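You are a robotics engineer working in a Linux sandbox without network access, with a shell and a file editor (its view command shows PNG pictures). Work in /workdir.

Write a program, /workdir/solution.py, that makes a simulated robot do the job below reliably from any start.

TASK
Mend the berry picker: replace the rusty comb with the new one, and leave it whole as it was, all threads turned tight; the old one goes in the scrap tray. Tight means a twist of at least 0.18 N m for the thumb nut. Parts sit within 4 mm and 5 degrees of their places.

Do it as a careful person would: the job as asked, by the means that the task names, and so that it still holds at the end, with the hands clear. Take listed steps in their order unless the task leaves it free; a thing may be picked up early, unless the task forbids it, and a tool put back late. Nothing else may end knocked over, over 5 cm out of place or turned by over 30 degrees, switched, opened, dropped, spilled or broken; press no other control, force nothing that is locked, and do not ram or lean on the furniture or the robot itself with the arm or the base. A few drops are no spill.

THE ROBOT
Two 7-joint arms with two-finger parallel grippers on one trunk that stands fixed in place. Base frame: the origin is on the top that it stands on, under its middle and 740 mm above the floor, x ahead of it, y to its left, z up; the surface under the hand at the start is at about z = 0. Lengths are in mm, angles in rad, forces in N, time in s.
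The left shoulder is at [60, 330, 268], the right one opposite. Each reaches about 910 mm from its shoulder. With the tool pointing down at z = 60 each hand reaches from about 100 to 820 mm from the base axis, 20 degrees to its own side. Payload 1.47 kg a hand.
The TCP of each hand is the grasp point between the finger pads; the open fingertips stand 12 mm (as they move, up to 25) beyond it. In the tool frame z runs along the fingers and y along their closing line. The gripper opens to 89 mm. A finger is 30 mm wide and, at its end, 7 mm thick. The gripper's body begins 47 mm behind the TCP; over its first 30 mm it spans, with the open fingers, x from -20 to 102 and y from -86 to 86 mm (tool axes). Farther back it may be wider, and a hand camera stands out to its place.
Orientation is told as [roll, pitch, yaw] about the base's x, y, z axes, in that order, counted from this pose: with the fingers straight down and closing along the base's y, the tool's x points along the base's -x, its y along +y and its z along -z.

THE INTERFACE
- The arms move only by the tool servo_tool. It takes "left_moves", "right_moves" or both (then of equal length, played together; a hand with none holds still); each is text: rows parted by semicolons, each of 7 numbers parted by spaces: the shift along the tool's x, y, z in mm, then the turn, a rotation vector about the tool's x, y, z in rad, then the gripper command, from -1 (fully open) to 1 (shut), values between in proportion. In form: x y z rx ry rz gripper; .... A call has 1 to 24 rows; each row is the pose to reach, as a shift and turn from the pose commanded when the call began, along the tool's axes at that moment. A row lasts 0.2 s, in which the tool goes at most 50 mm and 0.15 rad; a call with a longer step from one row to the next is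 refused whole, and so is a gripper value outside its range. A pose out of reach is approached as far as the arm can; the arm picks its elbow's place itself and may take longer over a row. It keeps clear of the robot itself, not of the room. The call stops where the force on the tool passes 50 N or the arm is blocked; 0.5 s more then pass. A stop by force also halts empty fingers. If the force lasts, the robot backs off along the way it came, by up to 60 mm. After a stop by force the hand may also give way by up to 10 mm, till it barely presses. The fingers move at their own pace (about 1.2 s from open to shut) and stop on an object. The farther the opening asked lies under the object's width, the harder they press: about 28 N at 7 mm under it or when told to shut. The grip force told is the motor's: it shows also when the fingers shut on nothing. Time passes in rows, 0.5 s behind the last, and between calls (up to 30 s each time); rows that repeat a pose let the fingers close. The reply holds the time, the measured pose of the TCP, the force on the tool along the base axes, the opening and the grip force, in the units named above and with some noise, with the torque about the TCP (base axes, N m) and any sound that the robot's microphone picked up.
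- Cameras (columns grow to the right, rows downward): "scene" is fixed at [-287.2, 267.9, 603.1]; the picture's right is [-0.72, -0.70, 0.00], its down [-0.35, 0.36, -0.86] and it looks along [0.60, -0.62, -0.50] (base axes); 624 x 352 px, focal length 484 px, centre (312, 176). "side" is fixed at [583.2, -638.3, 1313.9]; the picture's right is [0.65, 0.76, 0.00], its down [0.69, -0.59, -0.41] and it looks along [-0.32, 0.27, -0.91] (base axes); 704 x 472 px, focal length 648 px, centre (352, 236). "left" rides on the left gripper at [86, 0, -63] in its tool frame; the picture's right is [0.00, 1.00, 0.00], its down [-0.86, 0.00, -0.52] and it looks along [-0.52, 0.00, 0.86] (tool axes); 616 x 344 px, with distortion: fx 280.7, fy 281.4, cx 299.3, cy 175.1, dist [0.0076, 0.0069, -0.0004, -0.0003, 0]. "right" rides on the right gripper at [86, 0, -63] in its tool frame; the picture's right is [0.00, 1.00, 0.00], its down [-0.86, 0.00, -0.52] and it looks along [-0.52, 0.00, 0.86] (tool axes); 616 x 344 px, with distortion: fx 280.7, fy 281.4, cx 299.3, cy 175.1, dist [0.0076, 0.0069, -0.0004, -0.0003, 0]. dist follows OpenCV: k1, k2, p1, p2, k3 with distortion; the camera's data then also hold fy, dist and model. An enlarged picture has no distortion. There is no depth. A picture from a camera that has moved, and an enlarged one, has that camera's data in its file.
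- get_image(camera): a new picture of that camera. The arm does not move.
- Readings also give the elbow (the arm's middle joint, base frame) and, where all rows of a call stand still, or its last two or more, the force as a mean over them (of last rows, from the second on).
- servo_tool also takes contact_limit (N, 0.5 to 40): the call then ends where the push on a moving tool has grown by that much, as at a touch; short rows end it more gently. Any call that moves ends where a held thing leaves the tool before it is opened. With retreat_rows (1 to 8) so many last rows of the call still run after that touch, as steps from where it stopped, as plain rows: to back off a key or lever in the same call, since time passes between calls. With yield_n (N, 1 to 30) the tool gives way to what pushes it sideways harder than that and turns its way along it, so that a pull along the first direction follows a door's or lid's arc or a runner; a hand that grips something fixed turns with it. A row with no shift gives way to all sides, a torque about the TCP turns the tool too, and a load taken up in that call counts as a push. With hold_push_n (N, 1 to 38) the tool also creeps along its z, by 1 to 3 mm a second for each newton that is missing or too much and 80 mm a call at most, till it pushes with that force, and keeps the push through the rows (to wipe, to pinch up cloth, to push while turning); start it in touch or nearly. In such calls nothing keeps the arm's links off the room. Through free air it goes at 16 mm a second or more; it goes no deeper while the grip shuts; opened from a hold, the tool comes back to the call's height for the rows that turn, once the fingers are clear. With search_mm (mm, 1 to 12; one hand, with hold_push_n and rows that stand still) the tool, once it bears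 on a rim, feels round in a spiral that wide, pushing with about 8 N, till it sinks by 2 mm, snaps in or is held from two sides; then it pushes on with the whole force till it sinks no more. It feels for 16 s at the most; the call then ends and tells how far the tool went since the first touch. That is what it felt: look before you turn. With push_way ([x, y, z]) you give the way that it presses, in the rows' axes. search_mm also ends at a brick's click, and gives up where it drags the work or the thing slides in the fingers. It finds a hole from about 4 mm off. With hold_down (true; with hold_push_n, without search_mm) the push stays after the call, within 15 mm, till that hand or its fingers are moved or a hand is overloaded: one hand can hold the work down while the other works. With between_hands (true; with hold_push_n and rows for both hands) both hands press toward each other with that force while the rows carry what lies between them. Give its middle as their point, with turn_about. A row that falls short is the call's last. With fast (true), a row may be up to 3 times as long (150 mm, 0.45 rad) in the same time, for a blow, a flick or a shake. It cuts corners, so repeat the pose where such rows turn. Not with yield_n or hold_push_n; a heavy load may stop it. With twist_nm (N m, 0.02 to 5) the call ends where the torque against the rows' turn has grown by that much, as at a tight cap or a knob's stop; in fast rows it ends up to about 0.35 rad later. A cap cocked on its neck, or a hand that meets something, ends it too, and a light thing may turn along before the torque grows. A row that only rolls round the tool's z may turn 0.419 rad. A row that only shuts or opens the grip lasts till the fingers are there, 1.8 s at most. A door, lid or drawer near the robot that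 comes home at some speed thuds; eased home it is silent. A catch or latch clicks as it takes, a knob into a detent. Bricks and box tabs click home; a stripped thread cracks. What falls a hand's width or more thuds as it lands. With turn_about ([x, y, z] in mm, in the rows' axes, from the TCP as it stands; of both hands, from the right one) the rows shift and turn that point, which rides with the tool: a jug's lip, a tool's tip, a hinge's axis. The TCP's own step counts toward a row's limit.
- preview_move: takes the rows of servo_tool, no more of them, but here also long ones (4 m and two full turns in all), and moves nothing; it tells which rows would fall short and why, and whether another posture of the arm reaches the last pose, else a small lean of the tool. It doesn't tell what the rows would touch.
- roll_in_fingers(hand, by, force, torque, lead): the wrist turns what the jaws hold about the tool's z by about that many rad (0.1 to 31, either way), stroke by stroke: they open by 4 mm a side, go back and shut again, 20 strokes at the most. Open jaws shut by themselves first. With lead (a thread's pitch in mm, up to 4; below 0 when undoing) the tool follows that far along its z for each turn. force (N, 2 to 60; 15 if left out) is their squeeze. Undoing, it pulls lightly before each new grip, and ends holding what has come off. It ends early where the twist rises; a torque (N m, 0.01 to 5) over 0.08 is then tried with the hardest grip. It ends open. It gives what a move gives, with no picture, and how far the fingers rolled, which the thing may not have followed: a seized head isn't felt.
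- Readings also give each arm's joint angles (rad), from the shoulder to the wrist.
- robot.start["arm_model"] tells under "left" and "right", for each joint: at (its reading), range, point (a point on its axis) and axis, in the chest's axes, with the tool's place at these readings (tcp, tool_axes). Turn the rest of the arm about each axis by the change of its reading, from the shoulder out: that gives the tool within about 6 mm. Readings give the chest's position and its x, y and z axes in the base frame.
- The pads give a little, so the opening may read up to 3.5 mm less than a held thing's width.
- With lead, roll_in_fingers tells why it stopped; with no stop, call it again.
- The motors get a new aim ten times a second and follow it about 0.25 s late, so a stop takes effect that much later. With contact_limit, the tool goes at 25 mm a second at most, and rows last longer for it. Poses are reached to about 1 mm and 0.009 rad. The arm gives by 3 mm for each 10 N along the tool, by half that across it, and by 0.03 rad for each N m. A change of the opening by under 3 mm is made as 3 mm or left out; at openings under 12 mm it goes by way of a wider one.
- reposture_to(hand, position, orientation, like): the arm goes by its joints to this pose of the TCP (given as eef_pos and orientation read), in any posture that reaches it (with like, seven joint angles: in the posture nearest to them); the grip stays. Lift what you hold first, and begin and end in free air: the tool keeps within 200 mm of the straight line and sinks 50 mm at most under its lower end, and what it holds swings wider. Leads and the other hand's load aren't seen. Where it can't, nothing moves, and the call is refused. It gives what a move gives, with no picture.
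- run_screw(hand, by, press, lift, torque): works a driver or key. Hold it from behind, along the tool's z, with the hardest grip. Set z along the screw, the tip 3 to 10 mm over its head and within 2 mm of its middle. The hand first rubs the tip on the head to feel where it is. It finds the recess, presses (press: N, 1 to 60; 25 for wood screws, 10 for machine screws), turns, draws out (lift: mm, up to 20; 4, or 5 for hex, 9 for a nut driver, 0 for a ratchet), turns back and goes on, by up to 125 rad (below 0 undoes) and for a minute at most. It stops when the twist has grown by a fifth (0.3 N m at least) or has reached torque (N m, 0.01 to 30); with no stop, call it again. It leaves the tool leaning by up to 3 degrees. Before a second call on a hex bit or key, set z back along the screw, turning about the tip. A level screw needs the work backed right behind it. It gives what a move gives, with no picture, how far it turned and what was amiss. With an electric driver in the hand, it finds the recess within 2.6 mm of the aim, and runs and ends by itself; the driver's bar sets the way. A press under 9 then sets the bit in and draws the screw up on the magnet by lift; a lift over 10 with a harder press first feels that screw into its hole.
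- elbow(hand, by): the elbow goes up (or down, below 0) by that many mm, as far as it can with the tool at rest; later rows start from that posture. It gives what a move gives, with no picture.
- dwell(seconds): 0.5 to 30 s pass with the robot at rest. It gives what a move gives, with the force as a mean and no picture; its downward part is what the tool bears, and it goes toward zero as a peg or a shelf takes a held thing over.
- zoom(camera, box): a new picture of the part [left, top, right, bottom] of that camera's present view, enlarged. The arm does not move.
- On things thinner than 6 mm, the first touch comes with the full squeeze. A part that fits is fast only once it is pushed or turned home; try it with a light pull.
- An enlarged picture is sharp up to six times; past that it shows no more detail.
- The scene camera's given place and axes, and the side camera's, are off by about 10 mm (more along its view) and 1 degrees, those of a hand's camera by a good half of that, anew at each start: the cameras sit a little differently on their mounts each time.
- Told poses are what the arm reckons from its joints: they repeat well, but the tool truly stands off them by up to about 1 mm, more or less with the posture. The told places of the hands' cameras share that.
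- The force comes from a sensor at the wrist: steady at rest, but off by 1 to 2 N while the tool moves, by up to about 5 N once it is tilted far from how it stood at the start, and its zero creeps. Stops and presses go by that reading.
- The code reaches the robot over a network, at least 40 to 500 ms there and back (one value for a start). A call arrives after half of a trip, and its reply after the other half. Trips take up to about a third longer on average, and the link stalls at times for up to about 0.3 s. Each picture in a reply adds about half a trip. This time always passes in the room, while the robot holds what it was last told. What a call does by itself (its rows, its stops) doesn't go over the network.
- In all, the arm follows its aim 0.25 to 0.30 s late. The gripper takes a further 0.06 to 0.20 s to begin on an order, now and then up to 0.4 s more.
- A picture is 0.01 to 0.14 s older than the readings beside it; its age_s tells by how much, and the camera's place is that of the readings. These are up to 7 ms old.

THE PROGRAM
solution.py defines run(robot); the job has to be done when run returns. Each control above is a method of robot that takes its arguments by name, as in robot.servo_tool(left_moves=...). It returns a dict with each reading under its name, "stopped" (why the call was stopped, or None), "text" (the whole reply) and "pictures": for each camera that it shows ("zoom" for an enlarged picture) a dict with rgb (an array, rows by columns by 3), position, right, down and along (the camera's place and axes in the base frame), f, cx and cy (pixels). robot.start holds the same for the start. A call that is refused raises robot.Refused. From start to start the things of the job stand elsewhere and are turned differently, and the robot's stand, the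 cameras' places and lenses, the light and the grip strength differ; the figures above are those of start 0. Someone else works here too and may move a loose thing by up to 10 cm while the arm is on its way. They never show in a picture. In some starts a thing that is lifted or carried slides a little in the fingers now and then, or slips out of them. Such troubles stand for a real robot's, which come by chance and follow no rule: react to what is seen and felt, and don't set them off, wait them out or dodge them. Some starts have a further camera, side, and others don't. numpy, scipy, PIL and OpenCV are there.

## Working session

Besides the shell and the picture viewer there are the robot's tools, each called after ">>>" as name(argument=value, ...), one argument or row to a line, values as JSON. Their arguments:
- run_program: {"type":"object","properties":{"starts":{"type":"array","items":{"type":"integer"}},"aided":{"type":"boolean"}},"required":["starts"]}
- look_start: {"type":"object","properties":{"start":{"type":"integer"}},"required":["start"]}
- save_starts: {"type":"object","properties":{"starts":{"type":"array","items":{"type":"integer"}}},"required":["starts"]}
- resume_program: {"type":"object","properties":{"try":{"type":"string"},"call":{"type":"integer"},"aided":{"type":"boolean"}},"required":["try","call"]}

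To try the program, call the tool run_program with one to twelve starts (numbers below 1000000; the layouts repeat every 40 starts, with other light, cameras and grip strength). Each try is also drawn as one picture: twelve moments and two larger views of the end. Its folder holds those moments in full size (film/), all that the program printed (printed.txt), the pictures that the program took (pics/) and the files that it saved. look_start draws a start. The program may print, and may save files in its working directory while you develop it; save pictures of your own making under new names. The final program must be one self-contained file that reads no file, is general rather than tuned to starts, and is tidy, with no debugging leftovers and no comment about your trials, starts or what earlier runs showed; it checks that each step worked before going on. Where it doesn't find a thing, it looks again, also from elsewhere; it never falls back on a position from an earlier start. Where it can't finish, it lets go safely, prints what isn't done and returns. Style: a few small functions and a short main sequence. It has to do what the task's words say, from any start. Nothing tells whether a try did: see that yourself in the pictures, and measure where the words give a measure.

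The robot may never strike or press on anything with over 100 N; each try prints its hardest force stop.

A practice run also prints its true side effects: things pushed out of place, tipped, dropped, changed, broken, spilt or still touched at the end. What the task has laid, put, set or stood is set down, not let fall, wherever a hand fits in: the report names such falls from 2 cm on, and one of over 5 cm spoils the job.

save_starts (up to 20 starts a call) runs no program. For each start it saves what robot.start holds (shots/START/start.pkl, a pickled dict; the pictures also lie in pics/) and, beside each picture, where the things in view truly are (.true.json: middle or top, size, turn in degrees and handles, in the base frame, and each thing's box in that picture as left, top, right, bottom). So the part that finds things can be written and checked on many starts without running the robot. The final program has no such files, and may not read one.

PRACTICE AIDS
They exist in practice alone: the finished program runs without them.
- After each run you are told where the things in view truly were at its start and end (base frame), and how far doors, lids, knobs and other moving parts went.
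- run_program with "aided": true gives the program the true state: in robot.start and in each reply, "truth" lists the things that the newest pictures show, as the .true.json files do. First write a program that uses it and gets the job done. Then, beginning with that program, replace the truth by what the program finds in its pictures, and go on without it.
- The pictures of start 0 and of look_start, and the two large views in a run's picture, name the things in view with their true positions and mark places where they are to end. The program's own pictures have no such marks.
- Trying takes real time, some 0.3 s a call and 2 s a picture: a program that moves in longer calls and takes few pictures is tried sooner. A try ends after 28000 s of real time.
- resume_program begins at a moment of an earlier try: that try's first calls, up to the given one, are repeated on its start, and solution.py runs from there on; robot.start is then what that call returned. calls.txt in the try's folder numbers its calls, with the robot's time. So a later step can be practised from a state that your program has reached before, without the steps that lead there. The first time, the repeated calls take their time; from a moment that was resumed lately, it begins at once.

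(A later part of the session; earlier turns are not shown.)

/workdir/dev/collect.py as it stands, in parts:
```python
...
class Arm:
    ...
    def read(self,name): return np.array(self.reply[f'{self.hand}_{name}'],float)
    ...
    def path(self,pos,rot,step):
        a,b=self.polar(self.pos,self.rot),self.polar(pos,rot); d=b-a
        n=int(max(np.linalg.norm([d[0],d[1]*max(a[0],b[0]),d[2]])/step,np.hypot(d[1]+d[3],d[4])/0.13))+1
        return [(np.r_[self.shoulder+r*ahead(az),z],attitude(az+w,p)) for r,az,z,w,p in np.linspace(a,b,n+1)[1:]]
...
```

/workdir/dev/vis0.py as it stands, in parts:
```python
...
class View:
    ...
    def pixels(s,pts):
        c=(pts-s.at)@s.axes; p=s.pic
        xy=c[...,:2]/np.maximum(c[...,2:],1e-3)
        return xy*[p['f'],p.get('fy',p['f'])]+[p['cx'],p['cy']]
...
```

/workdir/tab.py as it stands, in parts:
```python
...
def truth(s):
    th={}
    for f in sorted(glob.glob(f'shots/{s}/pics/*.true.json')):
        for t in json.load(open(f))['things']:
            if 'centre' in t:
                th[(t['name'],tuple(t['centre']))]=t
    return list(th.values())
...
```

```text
survey2 22.1 err [0.7 0.4 0.8] [0.6 0.3 0.7] [ 0.     0.003 -0.004] [ 0.53  0.2   0.74  1.46 -0.42  1.44  1.29]
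cal0 25.7 err [ 0.3 -0.3  0.6] [ 0.3 -0.3  0.5] [ 0.    -0.002  0.004] [ 0.52 -0.14  0.76  2.08  0.1   1.16  1.24]
cal1 27.8 err [-0.3 -0.5  0.3] [ 0.  -0.5  0.6] [ 0.    -0.002  0.004] [ 0.55 -0.07  0.82  2.24  0.06  0.95  1.34]
cal2 32.2 err [ 0.2 -0.7  0.3] [ 0.2 -0.8  0.4] [-0.003  0.002  0.002] [ 0.62 -0.12  0.67  2.29  0.09  0.95 -0.33]
cal3 34.3 err [ 0.5 -0.2  0.7] [ 0.3 -0.3  0.7] [-0.004  0.002  0.002] [ 0.62 -0.1   0.67  2.03  0.07  1.18 -0.3 ]
cal4 38.7 err [ 0.3 -0.1  0.2] [-0.  -0.5  0.2] [ 0.     0.    -0.002] [ 0.63 -0.05  0.55  2.    0.03  1.19 -1.97]
cal5 41.0 err [ 0.2 -0.3  0.1] [ 0.2 -0.3  0.1] [ 0.     0.    -0.002] [ 0.67 -0.    0.6   2.21  0.    0.94 -1.87]
pick_wide 42.2 err [ 0.2 -0.3  0.1] [ 0.2 -0.3  0.1] [ 0.     0.    -0.002] [ 0.67 -0.    0.6   2.2   0.    0.94 -1.87]
comb_wide 49.2 err [0.6 0.6 1.4] [0.6 0.6 1.5] [-0.001  0.003 -0.   ] [ 1.05  0.86  0.51  0.93 -0.38  1.43  0.15]
comb_zoom 50.3 err [0.6 0.6 1.5] [0.6 0.6 1.4] [-0.001  0.003 -0.   ] [ 1.05  0.86  0.51  0.93 -0.38  1.43  0.15]

start 13: the program ran to its end; ended at 52 s after 40 calls; force stops 0; side effects: none; picture: runs/017_start13/film.png
truly, at the start (base frame, mm): new comb middle [307.0, 81.0, 7.0], turned -33.0 degrees; picker hood middle [265.0, 250.0, 51.0], turned -90.0 degrees; picker handle middle [267.0, 250.0, 106.0], turned -90.0 degrees; thumb nut middle [220.0, 296.0, 92.0], turned -90.0 degrees; thumb nut middle [220.0, 204.0, 92.0], turned -90.0 degrees; rusty comb middle [178.0, 250.0, 19.0], turned -90.0 degrees; scrap tray top [228.0, -137.0, 4.0], turned -98.0 degrees; picker leaflet middle [557.0, 112.0, 133.0], turned -99.0 degrees; berry punnet middle [620.0, 550.0, 35.0], turned -90.0 degrees; scrap tray middle [228.0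, -137.0, 11.0], turned -98.0 degrees; picker sole middle [265.0, 250.0, 49.0], turned -90.0 degrees
truly, at the end (base frame, mm): new comb middle [307.0, 81.0, 7.0], turned -33.0 degrees; picker hood middle [265.0, 250.0, 51.0], turned -90.0 degrees; picker handle middle [267.0, 250.0, 106.0], turned -90.0 degrees; thumb nut middle [220.0, 296.0, 92.0], turned -90.0 degrees; thumb nut middle [220.0, 204.0, 92.0], turned -90.0 degrees; rusty comb middle [178.0, 250.0, 19.0], turned -90.0 degrees; scrap tray top [228.0, -137.0, 4.0], turned -98.0 degrees; picker sole middle [265.0, 250.0, 49.0], turned -90.0 degrees; picker leaflet middle [557.0, 112.0, 133.0], turned -99.0 degrees; scrap tray middle [228.0, -137.0, 11.0], turned -98.0 degrees
left swing 7.8 [314.7 836.6 419.8] [ 1.695 -0.529 -2.491  0.836 -0.323  1.857  1.114]
right swing 12.6 [ 349.7 -200.4  400. ] [ 0.415 -0.508  0.003  2.021  0.     1.627  0.422]
survey0 16.3 err [-0.2  0.2  0.3] [-0.2  0.2  0.2] [ 0.003  0.001 -0.003] [ 0.22 -0.96 -0.41  2.35 -0.31  1.4  -0.07]
survey1 20.4 err [ 0.3 -0.4  0.2] [ 0.4 -0.4  0.1] [ 0.003 -0.    -0.003] [ 0.41 -0.73  0.2   2.29 -0.03  1.32  0.58]
survey2 23.7 err [0.4 0.1 0.3] [ 0.8 -0.6  0. ] [ 0.003 -0.    -0.003] [ 0.53  0.2   0.74  1.47 -0.42  1.44  1.3 ]
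cal0 26.5 err [ 0.2 -0.2  0.4] [ 0.4 -0.7  0.2] [-0.    -0.005 -0.002] [ 0.76  0.55  0.75  1.37 -0.38  1.36  1.52]
cal1 29.4 err [0.8 0.4 0.8] [0.4 0.7 0.4] [0.002 0.    0.001] [ 0.78  0.57  0.74  1.55 -0.4   1.17  1.6 ]
cal2 33.7 err [-0.1  0.   0.4] [0.3 0.1 0.7] [ 0.005 -0.001 -0.005] [ 0.52  0.65  1.02  1.61 -0.58  1.21  0.08]
cal3 36.6 err [ 0.6 -0.2 -0.7] [ 0.6 -0.2 -0.7] [0.002 0.    0.004] [ 0.68  0.68  0.98  1.27 -0.56  1.46  0.03]
cal4 41.0 err [ 0.3  0.  -0.3] [ 0.1  0.1 -0.3] [ 0.002  0.002 -0.   ] [ 0.54  0.85  1.22  1.18 -0.78  1.58 -1.55]
cal5 43.3 err [ 0.1 -0.6 -0.6] [-0.2 -0.6 -0.4] [ 0.002  0.001 -0.   ] [ 0.48  0.89  1.22  1.46 -0.84  1.37 -1.41]
pick_wide 44.4 err [-0.2 -0.6 -0.4] [-0.2 -0.6 -0.4] [ 0.002  0.001 -0.   ] [ 0.48  0.89  1.22  1.46 -0.84  1.37 -1.41]
comb_wide 50.4 err [ 0.2  0.  -0.1] [ 0.1  0.  -0.2] [-0.     0.004 -0.001] [-0.04  0.23  1.13  2.   -0.23  1.06  0.17]
comb_zoom 51.5 err [ 0.1  0.  -0.2] [ 0.1  0.  -0.3] [-0.     0.004 -0.001] [-0.04  0.23  1.13  2.   -0.23  1.06  0.17]
```

```bash
cd /workdir && cat > dev/pm.py <<'E'
import sys,pickle,cv2,numpy as np
out,cols,scale=sys.argv[1],int(sys.argv[2]),float(sys.argv[3]); T=[]
for f in sys.argv[4:]:
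    if f.endswith('.pkl'):
        d=pickle.load(open(f,'rb')); im=(d['pic'] if 'pic' in d else d)['rgb'][...,::-1]
    else: im=cv2.imread(f)
    im=cv2.resize(im,(int(624*scale),int(352*scale)),interpolation=cv2.INTER_AREA).copy()
    cv2.putText(im,'/'.join(f.split('/')[1:]).replace('start','s').replace('pics/','')[:-4],(3,12),0,.4,(0,255,255),1); T.append(im)
while len(T)%cols: T.append(0*T[0])
cv2.imwrite(out,np.vstack([np.hstack(T[i:i+cols]) for i in range(0,len(T),cols)]))
E
python3 dev/pm.py /tmp/m.png 3 0.8 runs/017_start*/survey2.pkl runs/017_start{8,22,27}/survey1.pkl; python3 dev/pm.py /tmp/m2.png 4 0.6 runs/017_start*/comb_zoom.pkl runs/017_start*/cal2.pkl
```

```text
(no output)
```

View /tmp/m.png

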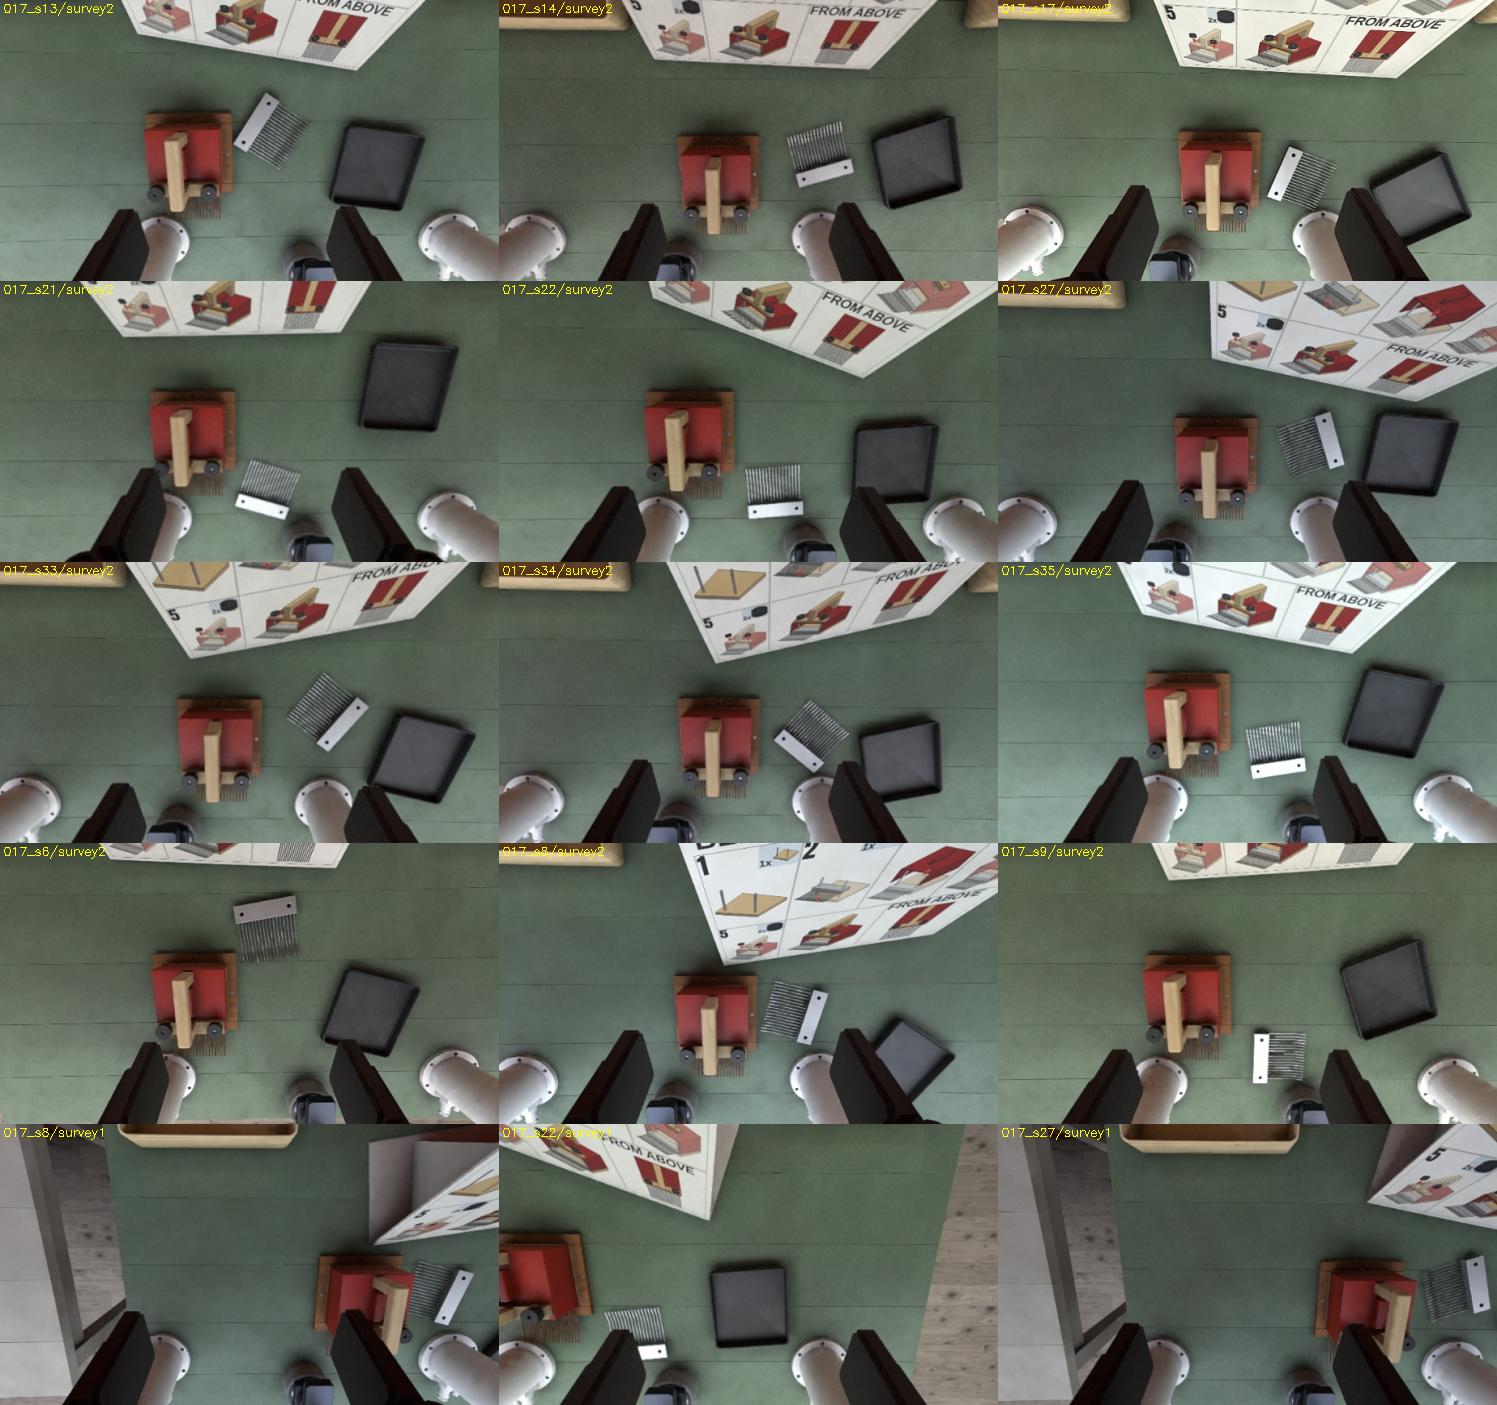

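View /tmp/m2.png

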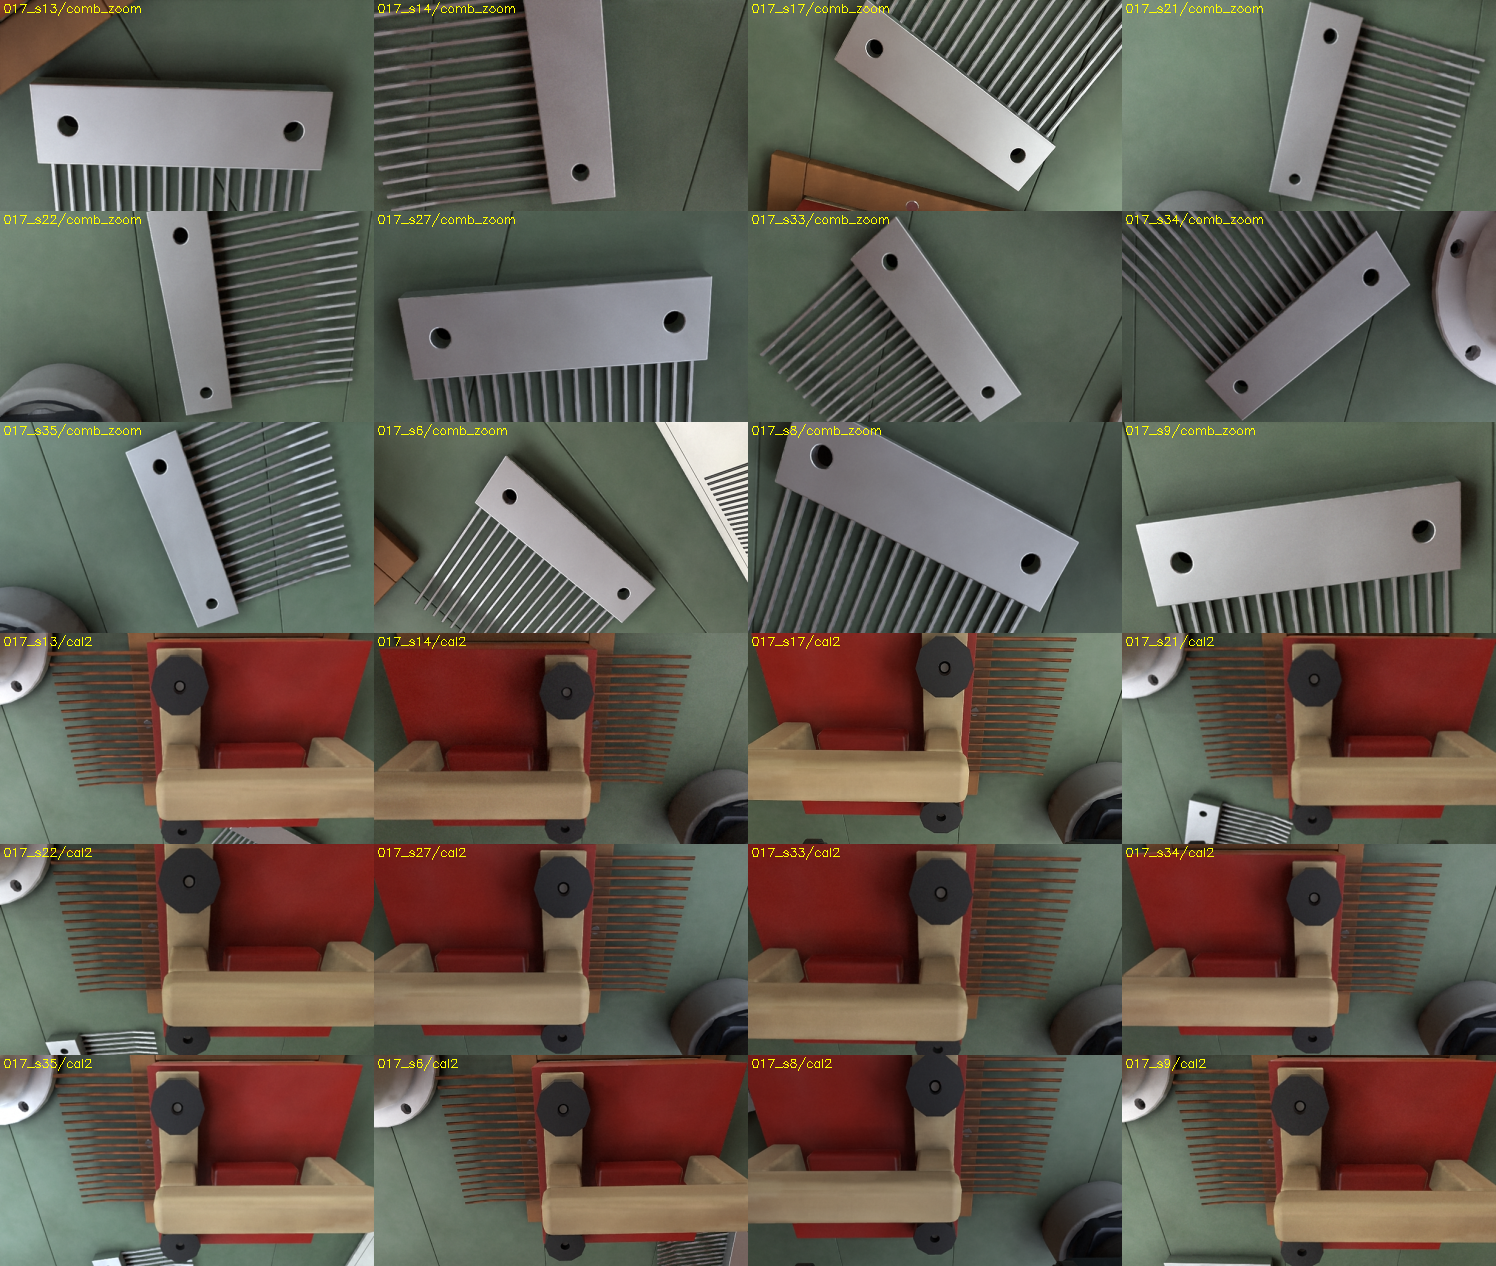

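```bash
cd /workdir && cat > dev/t1.py <<'E'
import sys; sys.path.insert(0,'dev')
from vis0 import *
import glob
np.set_printoptions(precision=2,suppress=True,linewidth=200)
def chroma(rgb):
    L=np.log(cv2.GaussianBlur(rgb.astype(np.float32),(0,0),.8)+10)
    return np.dstack([L[...,0]-L[...,1],L[...,2]-L[...,1],L[...,1]])
for d in sorted(glob.glob('runs/017_*')):
    D=pickle.load(open(d+'/survey2.pkl','rb')); V=View(D['pic']); C=chroma(D['pic']['rgb']); T={t['name']:t for t in D['truth'] if 'centre' in t}
    g=C[(C[...,0]<-.08)]; tab=np.median(g,0)
    def at(p): 
        u,v=V.pixels(np.array(p,float)).astype(int); return C[v,u]-tab
    s=np.array(T['picker sole']['centre'])*[1,1,0]; c=T['new comb']; y=np.radians(c['yaw'])+np.pi/2; bar=np.array(c['centre'][:2])+42.5*np.array([np.cos(y),np.sin(y)])
    sg=np.sign(s[1])
    print(d[14:],'tab',tab,'sd',g.std(0),'red',at(s+[20,-sg*45,74]),'wood',at(s+[0,0,138]),'nut',at(s+[-37,-sg*46,101]),'bar',at([*bar,14]),'tray',at([*T['scrap tray']['centre'][:2],4]),'frame',at(s+[30,-sg*76,10]))
E
python3 dev/t1.py; python3 dev/pm.py /tmp/m.png 3 0.7 runs/017_start{8,22,21,33,6,13}/survey0.pkl runs/017_start{21,33,6}/survey1.pkl runs/017_start{8,22,6}/cal{0,5}.pkl
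```

```text
Traceback (most recent call last):
  File "/workdir/dev/t1.py", line 15, in <module>
    print(d[14:],'tab',tab,'sd',g.std(0),'red',at(s+[20,-sg*45,74]),'wood',at(s+[0,0,138]),'nut',at(s+[-37,-sg*46,101]),'bar',at([*bar,14]),'tray',at([*T['scrap tray']['centre'][:2],4]),'frame',at(s+[30,-sg*76,10]))
                                                                                                                                                        ~^^^^^^^^^^^^^^
KeyError: 'scrap tray'
```

View /tmp/m.png

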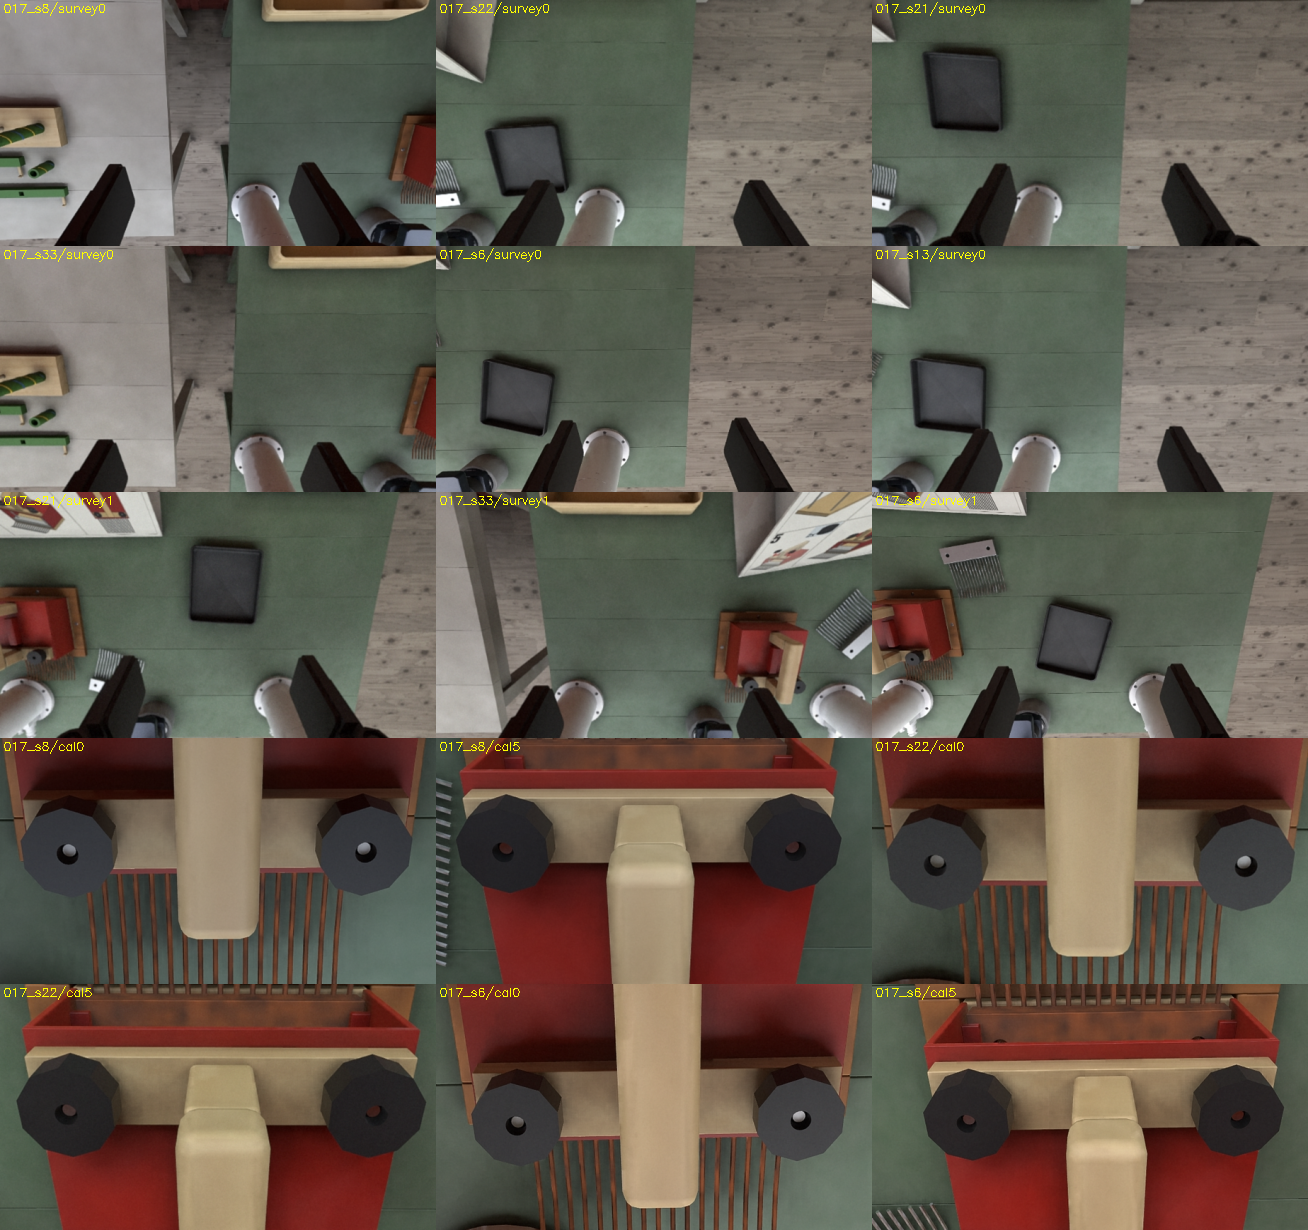

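```bash
cd /workdir && sed -i "s/T={t\['name'\]:t for t in D\['truth'\] if 'centre' in t}/T={t['name']:t for t in tab_.truth(int(d[14:])) }/; s/^import glob/import glob; sys.path.insert(0,'.'); import tab as tab_/" dev/t1.py && python3 dev/t1.py
```

```text
13 tab [-0.12 -0.12  4.73] sd [0.01 0.03 0.17] red [ 0.97  0.09 -0.53] wood [ 0.25 -0.08  0.42] nut [ 0.5  -0.04 -1.53] bar [0.13 0.16 0.4 ] tray [ 0.09  0.16 -0.37] frame [ 0.41 -0.13 -0.3 ]
14 tab [-0.09 -0.15  4.6 ] sd [0.01 0.03 0.18] red [ 0.79  0.12 -0.35] wood [ 0.25 -0.04  0.48] nut [ 0.14  0.14 -0.49] bar [0.1  0.17 0.66] tray [ 0.11  0.18 -0.14] frame [ 0.85  0.06 -0.42]
17 tab [-0.11 -0.17  4.79] sd [0.01 0.03 0.16] red [ 0.79  0.13 -0.33] wood [ 0.23 -0.05  0.51] nut [ 0.1   0.17 -0.23] bar [0.1  0.17 0.66] tray [ 0.08  0.18 -0.09] frame [ 0.61  0.01 -0.23]
21 tab [-0.12 -0.14  4.67] sd [0.01 0.03 0.17] red [ 1.    0.07 -0.55] wood [ 0.24 -0.08  0.45] nut [ 0.09  0.14 -0.35] bar [0.1  0.14 0.9 ] tray [ 0.1   0.16 -0.5 ] frame [ 0.46 -0.16 -0.36]
22 tab [-0.12 -0.14  4.63] sd [0.01 0.03 0.17] red [ 1.    0.08 -0.54] wood [ 0.25 -0.09  0.44] nut [ 0.19  0.17 -0.58] bar [0.09 0.17 0.87] tray [ 0.1   0.19 -0.39] frame [ 0.46 -0.16 -0.31]
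27 tab [-0.13 -0.1   4.57] sd [0.01 0.03 0.19] red [ 0.79  0.11 -0.34] wood [ 0.25 -0.07  0.52] nut [ 0.17  0.16 -0.46] bar [0.1  0.15 0.6 ] tray [ 0.1   0.17 -0.17] frame [ 0.94  0.09 -0.45]
33 tab [-0.11 -0.13  4.63] sd [0.01 0.03 0.16] red [ 0.77  0.12 -0.32] wood [ 0.24 -0.06  0.49] nut [ 0.36  0.14 -1.15] bar [0.1  0.15 0.61] tray [ 0.1   0.17 -0.09] frame [ 0.93  0.09 -0.45]
34 tab [-0.11 -0.11  4.63] sd [0.01 0.03 0.17] red [ 0.79  0.11 -0.34] wood [ 0.24 -0.05  0.5 ] nut [ 0.11  0.16 -0.22] bar [0.1  0.17 0.62] tray [ 0.09  0.17 -0.06] frame [ 0.73  0.03 -0.33]
35 tab [-0.15 -0.1   4.84] sd [0.02 0.04 0.19] red [ 0.99  0.07 -0.54] wood [ 0.25 -0.08  0.43] nut [ 0.11  0.15 -0.34] bar [0.15 0.1  0.74] tray [ 0.1   0.17 -0.42] frame [ 0.44 -0.15 -0.24]
6 tab [-0.1  -0.14  4.67] sd [0.01 0.03 0.18] red [ 1.    0.09 -0.54] wood [ 0.27 -0.05  0.4 ] nut [ 0.12  0.16 -0.35] bar [0.17 0.14 0.2 ] tray [ 0.09  0.17 -0.33] frame [ 0.44 -0.15 -0.44]
8 tab [-0.13 -0.09  4.72] sd [0.01 0.03 0.18] red [ 0.78  0.11 -0.33] wood [ 0.24 -0.07  0.5 ] nut [ 0.09  0.17 -0.09] bar [0.09 0.15 0.64] tray [ 0.08  0.17 -0.04] frame [ 0.88  0.1  -0.41]
9 tab [-0.1  -0.16  4.75] sd [0.01 0.03 0.14] red [ 0.98  0.08 -0.54] wood [ 0.25 -0.09  0.41] nut [ 0.22  0.17 -0.79] bar [0.1  0.16 0.82] tray [ 0.09  0.17 -0.33] frame [ 0.47 -0.17 -0.31]
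```

```bash
mkdir -p /workdir/src && cd /workdir && cat > src/a_head.py <<'E'
"""Mends the berry picker: takes it apart, scraps the rusty comb and builds it up with the new one.

Lengths are in mm, angles in rad, forces in N. A part's pose is (x, y, yaw): the point midway
between its holes, and the way from there to its back, that is, away from the tines.
"""
from dataclasses import dataclass, replace

import cv2
import numpy as np
from scipy import ndimage
from scipy.optimize import least_squares
from scipy.spatial.transform import Rotation

TURN = 2 * np.pi
DOWN = Rotation.from_matrix(np.diag([-1.0, 1.0, -1.0]))  # the tool at roll = pitch = yaw = 0
PAIR = (-46.0, 46.0)  # the studs, and the holes for them, to either side of the middle
CELL = 3.0            # grid of the table maps
GRID = np.stack(np.meshgrid(np.arange(-30, 660, CELL), np.arange(-720, 720, CELL), indexing="ij"), -1)


class Trouble(Exception):
    """A step did not work out."""


@dataclass
class Part:
    """What a part looks like and how it is held."""
    name: str
    top: float             # height of its holes' rims over its underside
    rims: tuple = ()       # circles seen at a hole: radius, depth (of a sunk one only the far half shows)
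    patches: tuple = ()    # colour, height, from x, to x, from |y|, to |y|
    holes: tuple = PAIR
    seat: float = 0.0      # height of its underside on the picker
    grip: tuple = (0, 0)   # the TCP when holding it: behind the holes, over its underside
    width: float = 0.0     # between the jaws
    turns: tuple = (0.0,)  # the yaws of the tool, counted from the part's, at which it can be held
    room: float = 0.0      # the free table that it and the hand need round the TCP
    pose: np.ndarray = None
    level: float = 0.0     # the present height of its underside

    def rim_points(self, pose=None):
        x, y, yaw = self.pose if pose is None else pose
        return np.array([[*([x, y] + d * heading(yaw + TURN / 4)), self.level + self.top] for d in self.holes])


def comb(name, colour):
    return Part(name, top=14, rims=((3.75, 0),), seat=12, grip=(0, 31), width=30, turns=(TURN / 4, -TURN / 4),
                room=105, patches=((colour, 14, -13, 13, 0, 58), ("thing", 4, -90, -20, 0, 48),
                                   ("not " + colour, 7, 21, 33, 0, 58), ("not " + colour, 7, -15, 15, 66, 78),
                                   ("ground", 4, -90, 33, 68, 80)))


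NUT = Part("thumb nut", top=17, rims=((3.25, 0),), holes=(0.0,), seat=84, grip=(0, 28), width=28,
           turns=tuple(np.arange(10) * TURN / 10), room=55,
           patches=(("dark", 17, -10, 10, 0, 10), ("not dark", 8, -30, 30, 22, 30),
                    ("not dark", 8, 22, 30, 0, 22), ("not dark", 8, -30, -22, 0, 22)))
HANDLE = Part("handle", top=10, rims=((4.0, 0),), seat=74, grip=(30, 72), width=22, room=90,
              patches=(("wood", 10, -10, 10, 20, 60), ("wood", 64, -8, 100, 0, 9),
                       ("not wood", 5, -30, -20, 20, 60), ("not wood", 5, 20, 30, 35, 60)))
HOOD = Part("hood", top=62, rims=((4.5, 0), (4.5, 2)), seat=12, grip=(42, 89), width=14, room=105,
            patches=(("red", 62, -15, 105, 0, 62), ("red", 0, 20, 105, 0, 62))
            + tuple(("not red", z, *box) for z in (0, 62)
                    for box in ((-18, 108, 68, 80), (-33, -21, 0, 65), (111, 123, 0, 65))))
PICKER = Part("picker", top=101, rims=NUT.rims,
              patches=(("dark", 101, -9, 9, 37, 55), ("red", 74, 25, 100, 30, 60), ("wood", 138, -8, 100, 0, 9)))
STUDS = Part("studs", top=97, rims=((2.0, 0), (3.0, 1)))
TRAY = Part("scrap tray", top=4, holes=(), level=0,
            patches=(("dark", 12, -76, 76, 0, 72), ("not dark", 12, -85, 85, 90, 102),
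                     ("not dark", 12, 95, 107, 0, 80), ("not dark", 12, -107, -95, 0, 80)))


def heading(yaw):
    return np.array([np.cos(yaw), np.sin(yaw)])


def wrap(angle):
    return (angle + np.pi) % TURN - np.pi


def attitude(yaw, pitch=0.0):
    return Rotation.from_euler("xyz", [0.0, pitch, yaw]) * DOWN


def pose_between(holes, yaw):
    """The pose of a part with these holes; a single hole leaves the yaw as it is."""
    across = holes[-1] - holes[0]
    return np.array([*holes.mean(0)[:2], np.arctan2(-across[0], across[1]) if len(holes) > 1 else yaw])
E
cat > src/b_see.py <<'E'


# ---------------------------------------------------------------- seeing

class View:
    """A hand camera's picture. The fix (shift, turn, focal scale) corrects the camera's told data."""

    def __init__(self, picture, fix):
        told = np.column_stack([picture[key] for key in ("right", "down", "along")])
        self.picture = picture
        self.axes = told @ Rotation.from_rotvec(fix[3:6]).as_matrix()
        self.eye = picture["position"] + told @ fix[:3]
        self.focal = picture["f"] * (1 + fix[6])
        self.centre = np.array([picture["cx"], picture["cy"]]) - 0.5

    def pixels(self, points):
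        local = (points - self.eye) @ self.axes
        return local[..., :2] / np.maximum(local[..., 2:], 1.0) * self.focal + self.centre

    def plan(self, image, grid, z, border=cv2.BORDER_CONSTANT):
        """The image as it lies on a grid of points (x, y) at height z."""
        where = self.pixels(np.dstack([grid, np.full(grid.shape[:2], z)])).astype(np.float32)
        return cv2.remap(image.astype(np.float32), where, None, cv2.INTER_LINEAR, borderMode=border)


def colours(view):
    """How far each pixel has each of the job's colours, judged against the green of the table."""
    r, g, b = np.log(cv2.GaussianBlur(view.picture["rgb"].astype(np.float32), (0, 0), 0.8) + 10).transpose(2, 0, 1)
    green = g - (r + b) / 2
    table = green > min(0.07, np.percentile(green, 95))
    green, warm, light = (value - np.median(value[table]) for value in (green, r - b, g))

    def band(value, low, high, soft):
        return np.clip(np.minimum(value - low, high - value) / soft + 0.5, 0, 1)

    maps = {"table": band(green, -0.05, 0.1, 0.03) * band(warm, -0.2, 0.15, 0.05),
            "steel": band(green, -0.3, -0.07, 0.03) * band(warm, -0.3, 0.25, 0.1) * band(light, -0.3, 9, 0.2),
            "dark": band(green, -0.3, -0.07, 0.03) * band(warm, -0.3, 0.2, 0.1) * band(light, -9, 0.25, 0.2),
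            "wood": band(green, -0.2, -0.03, 0.03) * band(warm, 0.17, 0.5, 0.1) * band(light, -0.1, 9, 0.2),
            "rust": band(green, -0.36, -0.05, 0.05) * band(warm, 0.35, 9, 0.1),
            "red": band(green, -9, -0.33, 0.08)}
    maps.update(thing=1 - maps["table"], ground=np.maximum(maps["table"], maps["dark"] * 0.6))
    return {**maps, **{"not " + name: 1 - value for name, value in maps.items()}}


def likely_poses(view, part):
    """The poses, best first, at which the picture has the part's colour patches."""
    maps = colours(view)
    plans = [view.plan(maps[colour], GRID, part.level + z) for colour, z, *_ in part.patches]
    yaws = np.arange(1 if len(part.holes) == 1 else 48) * TURN / 48
    dx, dy = np.mgrid[-50:51, -50:51] * CELL
    score = np.ones((len(yaws), *GRID.shape[:2]), np.float32)
    for layer, yaw in zip(score, yaws):
        x, y = dx * np.cos(yaw) + dy * np.sin(yaw), abs(dy * np.cos(yaw) - dx * np.sin(yaw))
        for plan, (_, _, x0, x1, y0, y1) in zip(plans, part.patches):
            patch = ((x >= x0) & (x <= x1) & (y >= y0) & (y <= y1)).astype(np.float32)
            layer *= np.maximum(cv2.filter2D(plan, -1, patch / patch.sum(), borderType=cv2.BORDER_CONSTANT), 0)
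    score = ndimage.gaussian_filter(score, (0.5, 1, 1), mode="wrap") ** (1 / len(plans))
    peaks = np.argwhere((score == ndimage.maximum_filter(score, (9, 13, 13), mode="wrap")) & (score > 0.55))
    return sorted(((score[k, i, j], np.array([*GRID[i, j], yaws[k]])) for k, i, j in peaks), key=lambda p: -p[0])


def rim_centres(view, point, rims, window, step=0.125):
    """The best (score, centre) of a hole's rims near a point, at the height of that point."""
    span = np.arange(-window - 6, window + 6, step)
    grid = np.stack(np.meshgrid(span, span, indexing="ij"), -1) + point[:2]
    plan = cv2.GaussianBlur(view.plan(view.picture["rgb"], grid, point[2], cv2.BORDER_REPLICATE), (0, 0), 1.5)
    slope = cv2.Sobel(plan, cv2.CV_32F, 0, 1) + 1j * cv2.Sobel(plan, cv2.CV_32F, 1, 0)
    edges = (slope ** 2).sum(2)  # doubled angles: a rim counts whether it is light or dark inside
    strength = np.sqrt(abs(edges)) + 1e-3
    edges /= strength * (cv2.dilate(strength, np.ones((7, 7))) + 2 * np.median(strength))
    slant = complex(*(point - view.eye)[:2]) / (view.eye[2] - point[2])
    dx, dy = np.mgrid[-48:49, -48:49] * step
    kernel = np.zeros(dx.shape, complex)
    for radius, depth in rims:
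        spoke = dx + 1j * dy + depth * slant
        shown = (spoke * slant.conjugate()).real >= 0 if depth else 1
        kernel += shown * np.exp(2j * np.angle(spoke) - 0.5 * ((abs(spoke) - radius) / step) ** 2)
    kernel /= abs(kernel).sum()
    score = cv2.filter2D(edges.real, -1, kernel.real) + cv2.filter2D(edges.imag, -1, kernel.imag)
    peaks = np.argwhere(score == ndimage.maximum_filter(score, 9))
    best = sorted(peaks, key=lambda p: -score[tuple(p)])[:6]
    return [(score[i, j], np.array([*grid[i, j], point[2]])) for i, j in best]
E
cat > dev/t2.py <<'E'
import sys,glob,pickle,time; sys.path.insert(0,'.'); import tab
exec(open('src/a_head.py').read()+open('src/b_see.py').read())
np.set_printoptions(precision=2,suppress=True,linewidth=200)
for d in sorted(glob.glob('runs/017_*')):
    T={t['name']:t for t in tab.truth(int(d[14:]))}
    def tp(n,off):
        c=T[n]; y=np.radians(c['yaw'])+np.pi/2; return np.array([*(np.array(c['centre'][:2])+off*heading(y)),y])
    print(d)
    for f,part,true in [('survey2',PICKER,tp('picker sole',-45)),('survey1',PICKER,tp('picker sole',-45)),('survey2',comb('new','steel'),tp('new comb',42.5)),('comb_wide',comb('new','steel'),tp('new comb',42.5)),('survey2',TRAY,tp('scrap tray',0)),('survey1',TRAY,tp('scrap tray',0))]:
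        V=View(pickle.load(open(f'{d}/{f}.pkl','rb'))['pic'],np.zeros(7)); t=time.time(); P=likely_poses(V,part)
        print('  ',f,part.name,len(P),' | '.join('%.2f %d %d %d'%(s,*(p-true)[:2],np.degrees(wrap(p[2]-true[2]))) for s,p in P[:5]),'%.1fs'%(time.time()-t))
E
python3 dev/t2.py
```

```text
runs/017_start13
   survey2 picker 1 0.92 -10 8 0 1.0s
   survey1 picker 0  1.0s
   survey2 new 35 0.96 -6 9 2 | 0.96 -234 -416 -27 | 0.91 -243 204 -79 | 0.91 -63 -5 93 | 0.88 5 -47 -94 1.6s
   comb_wide new 20 0.88 -9 -2 2 | 0.82 5 -59 -94 | 0.81 -66 -14 93 | 0.79 -48 -68 -176 | 0.75 -54 -248 -72 1.5s
   survey2 scrap tray 32 0.97 -6 5 -89 | 0.97 -6 5 90 | 0.96 -6 8 -179 | 0.96 -6 8 0 | 0.76 72 236 143 1.3s
   survey1 scrap tray 30 0.99 -9 8 -179 | 0.99 -9 8 0 | 0.98 -9 8 -89 | 0.98 -9 8 90 | 0.85 69 236 143 1.3s
runs/017_start14
   survey2 picker 1 0.93 -2 -5 0 1.0s
   survey1 picker 1 0.66 -5 7 7 1.0s
   survey2 new 45 0.97 -6 0 -2 | 0.95 77 27 178 | 0.93 20 54 -92 | 0.92 -126 624 125 | 0.92 47 -26 95 1.6s
   comb_wide new 21 0.84 -135 45 -144 | 0.76 227 321 -32 | 0.75 17 63 -92 | 0.75 -135 237 -17 | 0.72 -132 201 -9 1.6s
   survey2 scrap tray 34 0.99 -5 4 3 | 0.99 -5 4 -176 | 0.98 -5 1 86 | 0.98 -5 1 -94 | 0.79 -164 172 -108 1.3s
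   survey1 scrap tray 34 0.79 -110 1000 48 | 0.79 -110 1000 -131 | 0.77 112 988 86 | 0.77 112 988 -94 | 0.76 16 250 176 1.2s
runs/017_start17
   survey2 picker 1 0.93 7 -5 0 1.0s
   survey1 picker 1 0.74 4 -2 0 1.0s
   survey2 new 49 0.96 3 -5 -2 | 0.92 -101 534 -107 | 0.92 -110 -74 -47 | 0.88 30 -56 -92 | 0.88 -155 -50 27 1.5s
   comb_wide new 17 0.74 -5 0 -2 | 0.72 -11 -14 -160 | 0.72 213 174 87 | 0.68 -203 204 117 | 0.67 -173 219 -107 1.4s
   survey2 scrap tray 38 0.96 -2 -12 0 | 0.96 -2 -12 179 | 0.93 -2 -12 89 | 0.93 -2 -12 -90 | 0.73 -80 633 73 1.2s
   survey1 scrap tray 40 0.79 13 1035 21 | 0.79 13 1035 -158 | 0.78 205 993 73 | 0.78 205 993 -106 | 0.77 19 1029 104 1.1s
runs/017_start21
   survey2 picker 1 0.92 -1 -4 0 0.9s
   survey1 picker 0  0.9s
   survey2 new 28 0.98 81 -22 -178 | 0.97 51 31 -95 | 0.97 -5 1 2 | 0.96 9 -400 -125 | 0.95 24 -49 92 1.5s
   comb_wide new 14 0.86 -35 -367 -65 | 0.84 24 -52 92 | 0.81 72 -31 -178 | 0.80 0 -10 -5 | 0.79 45 19 -80 1.4s
   survey2 scrap tray 30 0.99 0 3 -176 | 0.99 -3 3 -86 | 0.99 0 3 3 | 0.99 -3 3 93 | 0.76 -267 525 40 1.2s
   survey1 scrap tray 36 0.99 0 0 -176 | 0.99 0 0 3 | 0.99 -3 0 -86 | 0.99 -3 0 85 | 0.80 -273 -189 100 1.2s
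runs/017_start22
   survey2 picker 1 0.93 -7 2 0 0.9s
   survey1 picker 0  0.9s
   survey2 new 48 0.96 75 8 -177 | 0.96 -17 -3 2 | 0.95 24 47 -95 | 0.94 -5 -396 -155 | 0.93 33 -42 92 1.5s
   comb_wide new 16 0.87 -14 -369 -125 | 0.82 45 -42 92 | 0.76 -5 -18 17 | 0.71 42 17 -102 | 0.70 -56 -63 -140 1.4s
   survey2 scrap tray 30 0.93 -5 -13 -94 | 0.93 -8 -13 86 | 0.90 -11 -13 3 | 0.90 -11 -13 -176 | 0.72 -62 236 -78 1.2s
   survey1 scrap tray 30 0.97 -11 -1 3 | 0.97 -11 -1 -176 | 0.95 -11 2 93 | 0.95 -11 2 -86 | 0.75 -122 -208 -86 1.1s
runs/017_start27
   survey2 picker 1 0.95 -8 1 0 0.9s
   survey1 picker 1 0.73 -8 1 7 0.9s
   survey2 new 44 0.97 -9 -1 2 | 0.94 20 52 92 | 0.93 -60 25 -95 | 0.93 -165 31 99 | 0.92 -30 79 175 1.5s
   comb_wide new 30 0.95 -153 7 62 | 0.92 0 1 2 | 0.86 -54 25 -95 | 0.85 23 55 92 | 0.82 -27 76 175 1.4s
   survey2 scrap tray 30 0.97 -9 -4 177 | 0.97 -9 -4 -2 | 0.97 -9 -4 -92 | 0.97 -9 -4 87 | 0.77 24 212 -159 1.2s
   survey1 scrap tray 38 0.80 -75 1007 65 | 0.80 -75 1007 -115 | 0.77 -66 1007 140 | 0.77 -66 1007 -39 | 0.77 24 230 -159 1.2s
runs/017_start33
   survey2 picker 1 0.95 -8 -2 0 1.0s
   survey1 picker 1 0.76 -11 -14 0 0.9s
   survey2 new 38 0.96 -9 -13 0 | 0.96 44 58 179 | 0.95 -159 25 142 | 0.93 -18 49 -98 | 0.92 50 -4 96 1.5s
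   comb_wide new 26 0.94 -153 19 119 | 0.86 -3 1 6 | 0.84 -15 61 -90 | 0.80 47 67 179 | 0.79 56 10 89 1.5s
   survey2 scrap tray 37 0.93 -16 -20 -91 | 0.93 -16 -20 88 | 0.91 -16 -20 -2 | 0.91 -16 -20 178 | 0.79 92 190 148 1.2s
   survey1 scrap tray 42 0.79 -25 1021 -107 | 0.79 -25 1021 72 | 0.77 -19 1003 125 | 0.77 -19 1003 -54 | 0.77 179 988 117 1.2s
runs/017_start34
   survey2 picker 1 0.94 -2 -5 0 1.0s
   survey1 picker 2 0.63 -11 1 7 | 0.58 40 -68 67 0.9s
   survey2 new 49 0.97 -9 -5 1 | 0.96 59 -53 -178 | 0.95 53 3 -88 | 0.92 0 -59 91 | 0.92 -93 558 166 1.5s
   comb_wide new 19 0.80 191 147 31 | 0.78 -3 9 1 | 0.75 -111 -8 -88 | 0.73 -147 261 173 | 0.72 47 18 -88 1.5s
   survey2 scrap tray 35 0.96 -8 -11 2 | 0.96 -8 -11 -177 | 0.92 -8 -14 91 | 0.92 -8 -14 -88 | 0.76 88 199 47 1.3s
   survey1 scrap tray 39 0.80 -14 982 47 | 0.80 -14 982 -133 | 0.78 193 955 91 | 0.78 193 955 -88 | 0.77 76 211 -177 1.2s
runs/017_start35
   survey2 picker 1 0.91 -1 2 0 1.0s
   survey1 picker 0  1.0s
   survey2 new 42 0.97 -1 7 -1 | 0.96 -40 -352 -151 | 0.95 82 19 178 | 0.95 31 55 -91 | 0.94 46 -25 95 1.5s
   comb_wide new 8 0.94 -73 -334 -114 | 0.81 37 -37 95 | 0.79 -10 -10 6 | 0.72 31 16 -114 | 0.69 238 -106 -16 1.5s
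   survey2 scrap tray 26 0.99 -1 9 -86 | 0.99 -1 9 -176 | 0.99 -1 9 3 | 0.99 -1 9 93 | 0.74 -163 549 108 1.3s
   survey1 scrap tray 36 0.99 -1 6 -176 | 0.99 -1 6 3 | 0.99 -4 6 -86 | 0.99 -4 6 93 | 0.79 -193 -171 -93 1.2s
runs/017_start6
   survey2 picker 1 0.91 -1 -10 0 0.9s
   survey1 picker 0  0.9s
   survey2 new 27 0.96 -319 -409 28 | 0.92 -1 -1 6 | 0.85 -349 169 -61 | 0.83 -31 -46 -91 | 0.81 -46 31 95 1.5s
   comb_wide new 21 0.89 -1 -7 6 | 0.89 -151 -226 -24 | 0.89 -250 -211 163 | 0.86 -172 -187 43 | 0.85 -199 -175 73 1.5s
   survey2 scrap tray 34 0.97 7 0 -90 | 0.97 7 0 90 | 0.95 10 0 -180 | 0.95 10 0 0 | 0.74 -125 456 52 1.2s
   survey1 scrap tray 24 0.99 4 -6 -180 | 0.99 4 -6 0 | 0.99 1 -6 -90 | 0.99 1 -6 90 | 0.80 -140 -243 -75 1.2s
runs/017_start8
   survey2 picker 1 0.94 4 -2 0 0.9s
   survey1 picker 1 0.74 10 4 0 0.9s
   survey2 new 60 0.98 2 0 0 | 0.93 -111 5 141 | 0.92 26 80 179 | 0.92 56 29 96 | 0.90 -144 20 -166 1.4s
   comb_wide new 25 0.80 -123 11 156 | 0.78 0 0 6 | 0.77 128 164 -91 | 0.77 17 71 -173 | 0.75 -30 38 -91 1.4s
   survey2 scrap tray 38 0.92 37 -26 85 | 0.92 37 -26 -94 | 0.90 40 -32 168 | 0.90 40 -32 -11 | 0.78 136 265 -49 1.2s
   survey1 scrap tray 46 0.84 337 346 -147 | 0.83 337 346 33 | 0.83 340 343 115 | 0.83 340 343 -64 | 0.79 58 1030 85 1.2s
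runs/017_start9
   survey2 picker 1 0.92 -7 5 0 1.0s
   survey1 picker 0  1.0s
   survey2 new 28 0.96 -10 5 0 | 0.96 37 -33 -89 | 0.95 -31 -408 -58 | 0.94 -1 -78 -171 | 0.93 -49 -36 98 1.4s
   comb_wide new 12 0.90 -4 -3 0 | 0.84 37 -42 -89 | 0.84 -46 -45 98 | 0.79 -4 -84 -179 | 0.78 -70 -372 15 1.4s
   survey2 scrap tray 36 0.98 -7 -2 0 | 0.98 -7 -2 -179 | 0.97 -7 -2 90 | 0.97 -7 -2 -89 | 0.76 -139 238 -104 1.1s
   survey1 scrap tray 30 0.99 -7 4 0 | 0.99 -7 4 -179 | 0.99 -7 4 90 | 0.99 -7 4 -89 | 0.79 -208 -185 -119 1.1s
```

```bash
cd /workdir && cat > dev/t3.py <<'E'
import sys,glob,pickle,time; sys.path.insert(0,'.'); import tab
exec(open('src/a_head.py').read()+open('src/b_see.py').read())
T=[]
for f in ['017_start6/survey2','017_start14/survey2','017_start27/survey2','017_start22/comb_wide','017_start34/comb_wide','017_start6/comb_wide']:
    V=View(pickle.load(open(f'runs/{f}.pkl','rb'))['pic'],np.zeros(7)); rgb=V.picture['rgb']
    L=np.log(rgb.astype(np.float32)+10).mean(2)
    k=2*int(4.0*V.focal/V.eye[2]+.5)+1
    ker=np.ones((k,k))
    rng=cv2.morphologyEx(L,cv2.MORPH_CLOSE,ker)-cv2.morphologyEx(L,cv2.MORPH_OPEN,ker)
    rng=cv2.morphologyEx(rng,cv2.MORPH_OPEN,np.ones((2*k+1,2*k+1)))
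    M=colours(V); print(k)
    T.append(np.hstack([rgb[...,::-1],np.dstack([np.clip(rng*400,0,255)]*3).astype(np.uint8),(np.dstack([M['steel'],M['table'],M['dark']])*255).astype(np.uint8)]))
cv2.imwrite('/tmp/m.png',cv2.resize(np.vstack(T),None,fx=.7,fy=.7,interpolation=cv2.INTER_AREA))
E
python3 dev/t3.py
```

```text
5
5
5
9
9
9
```

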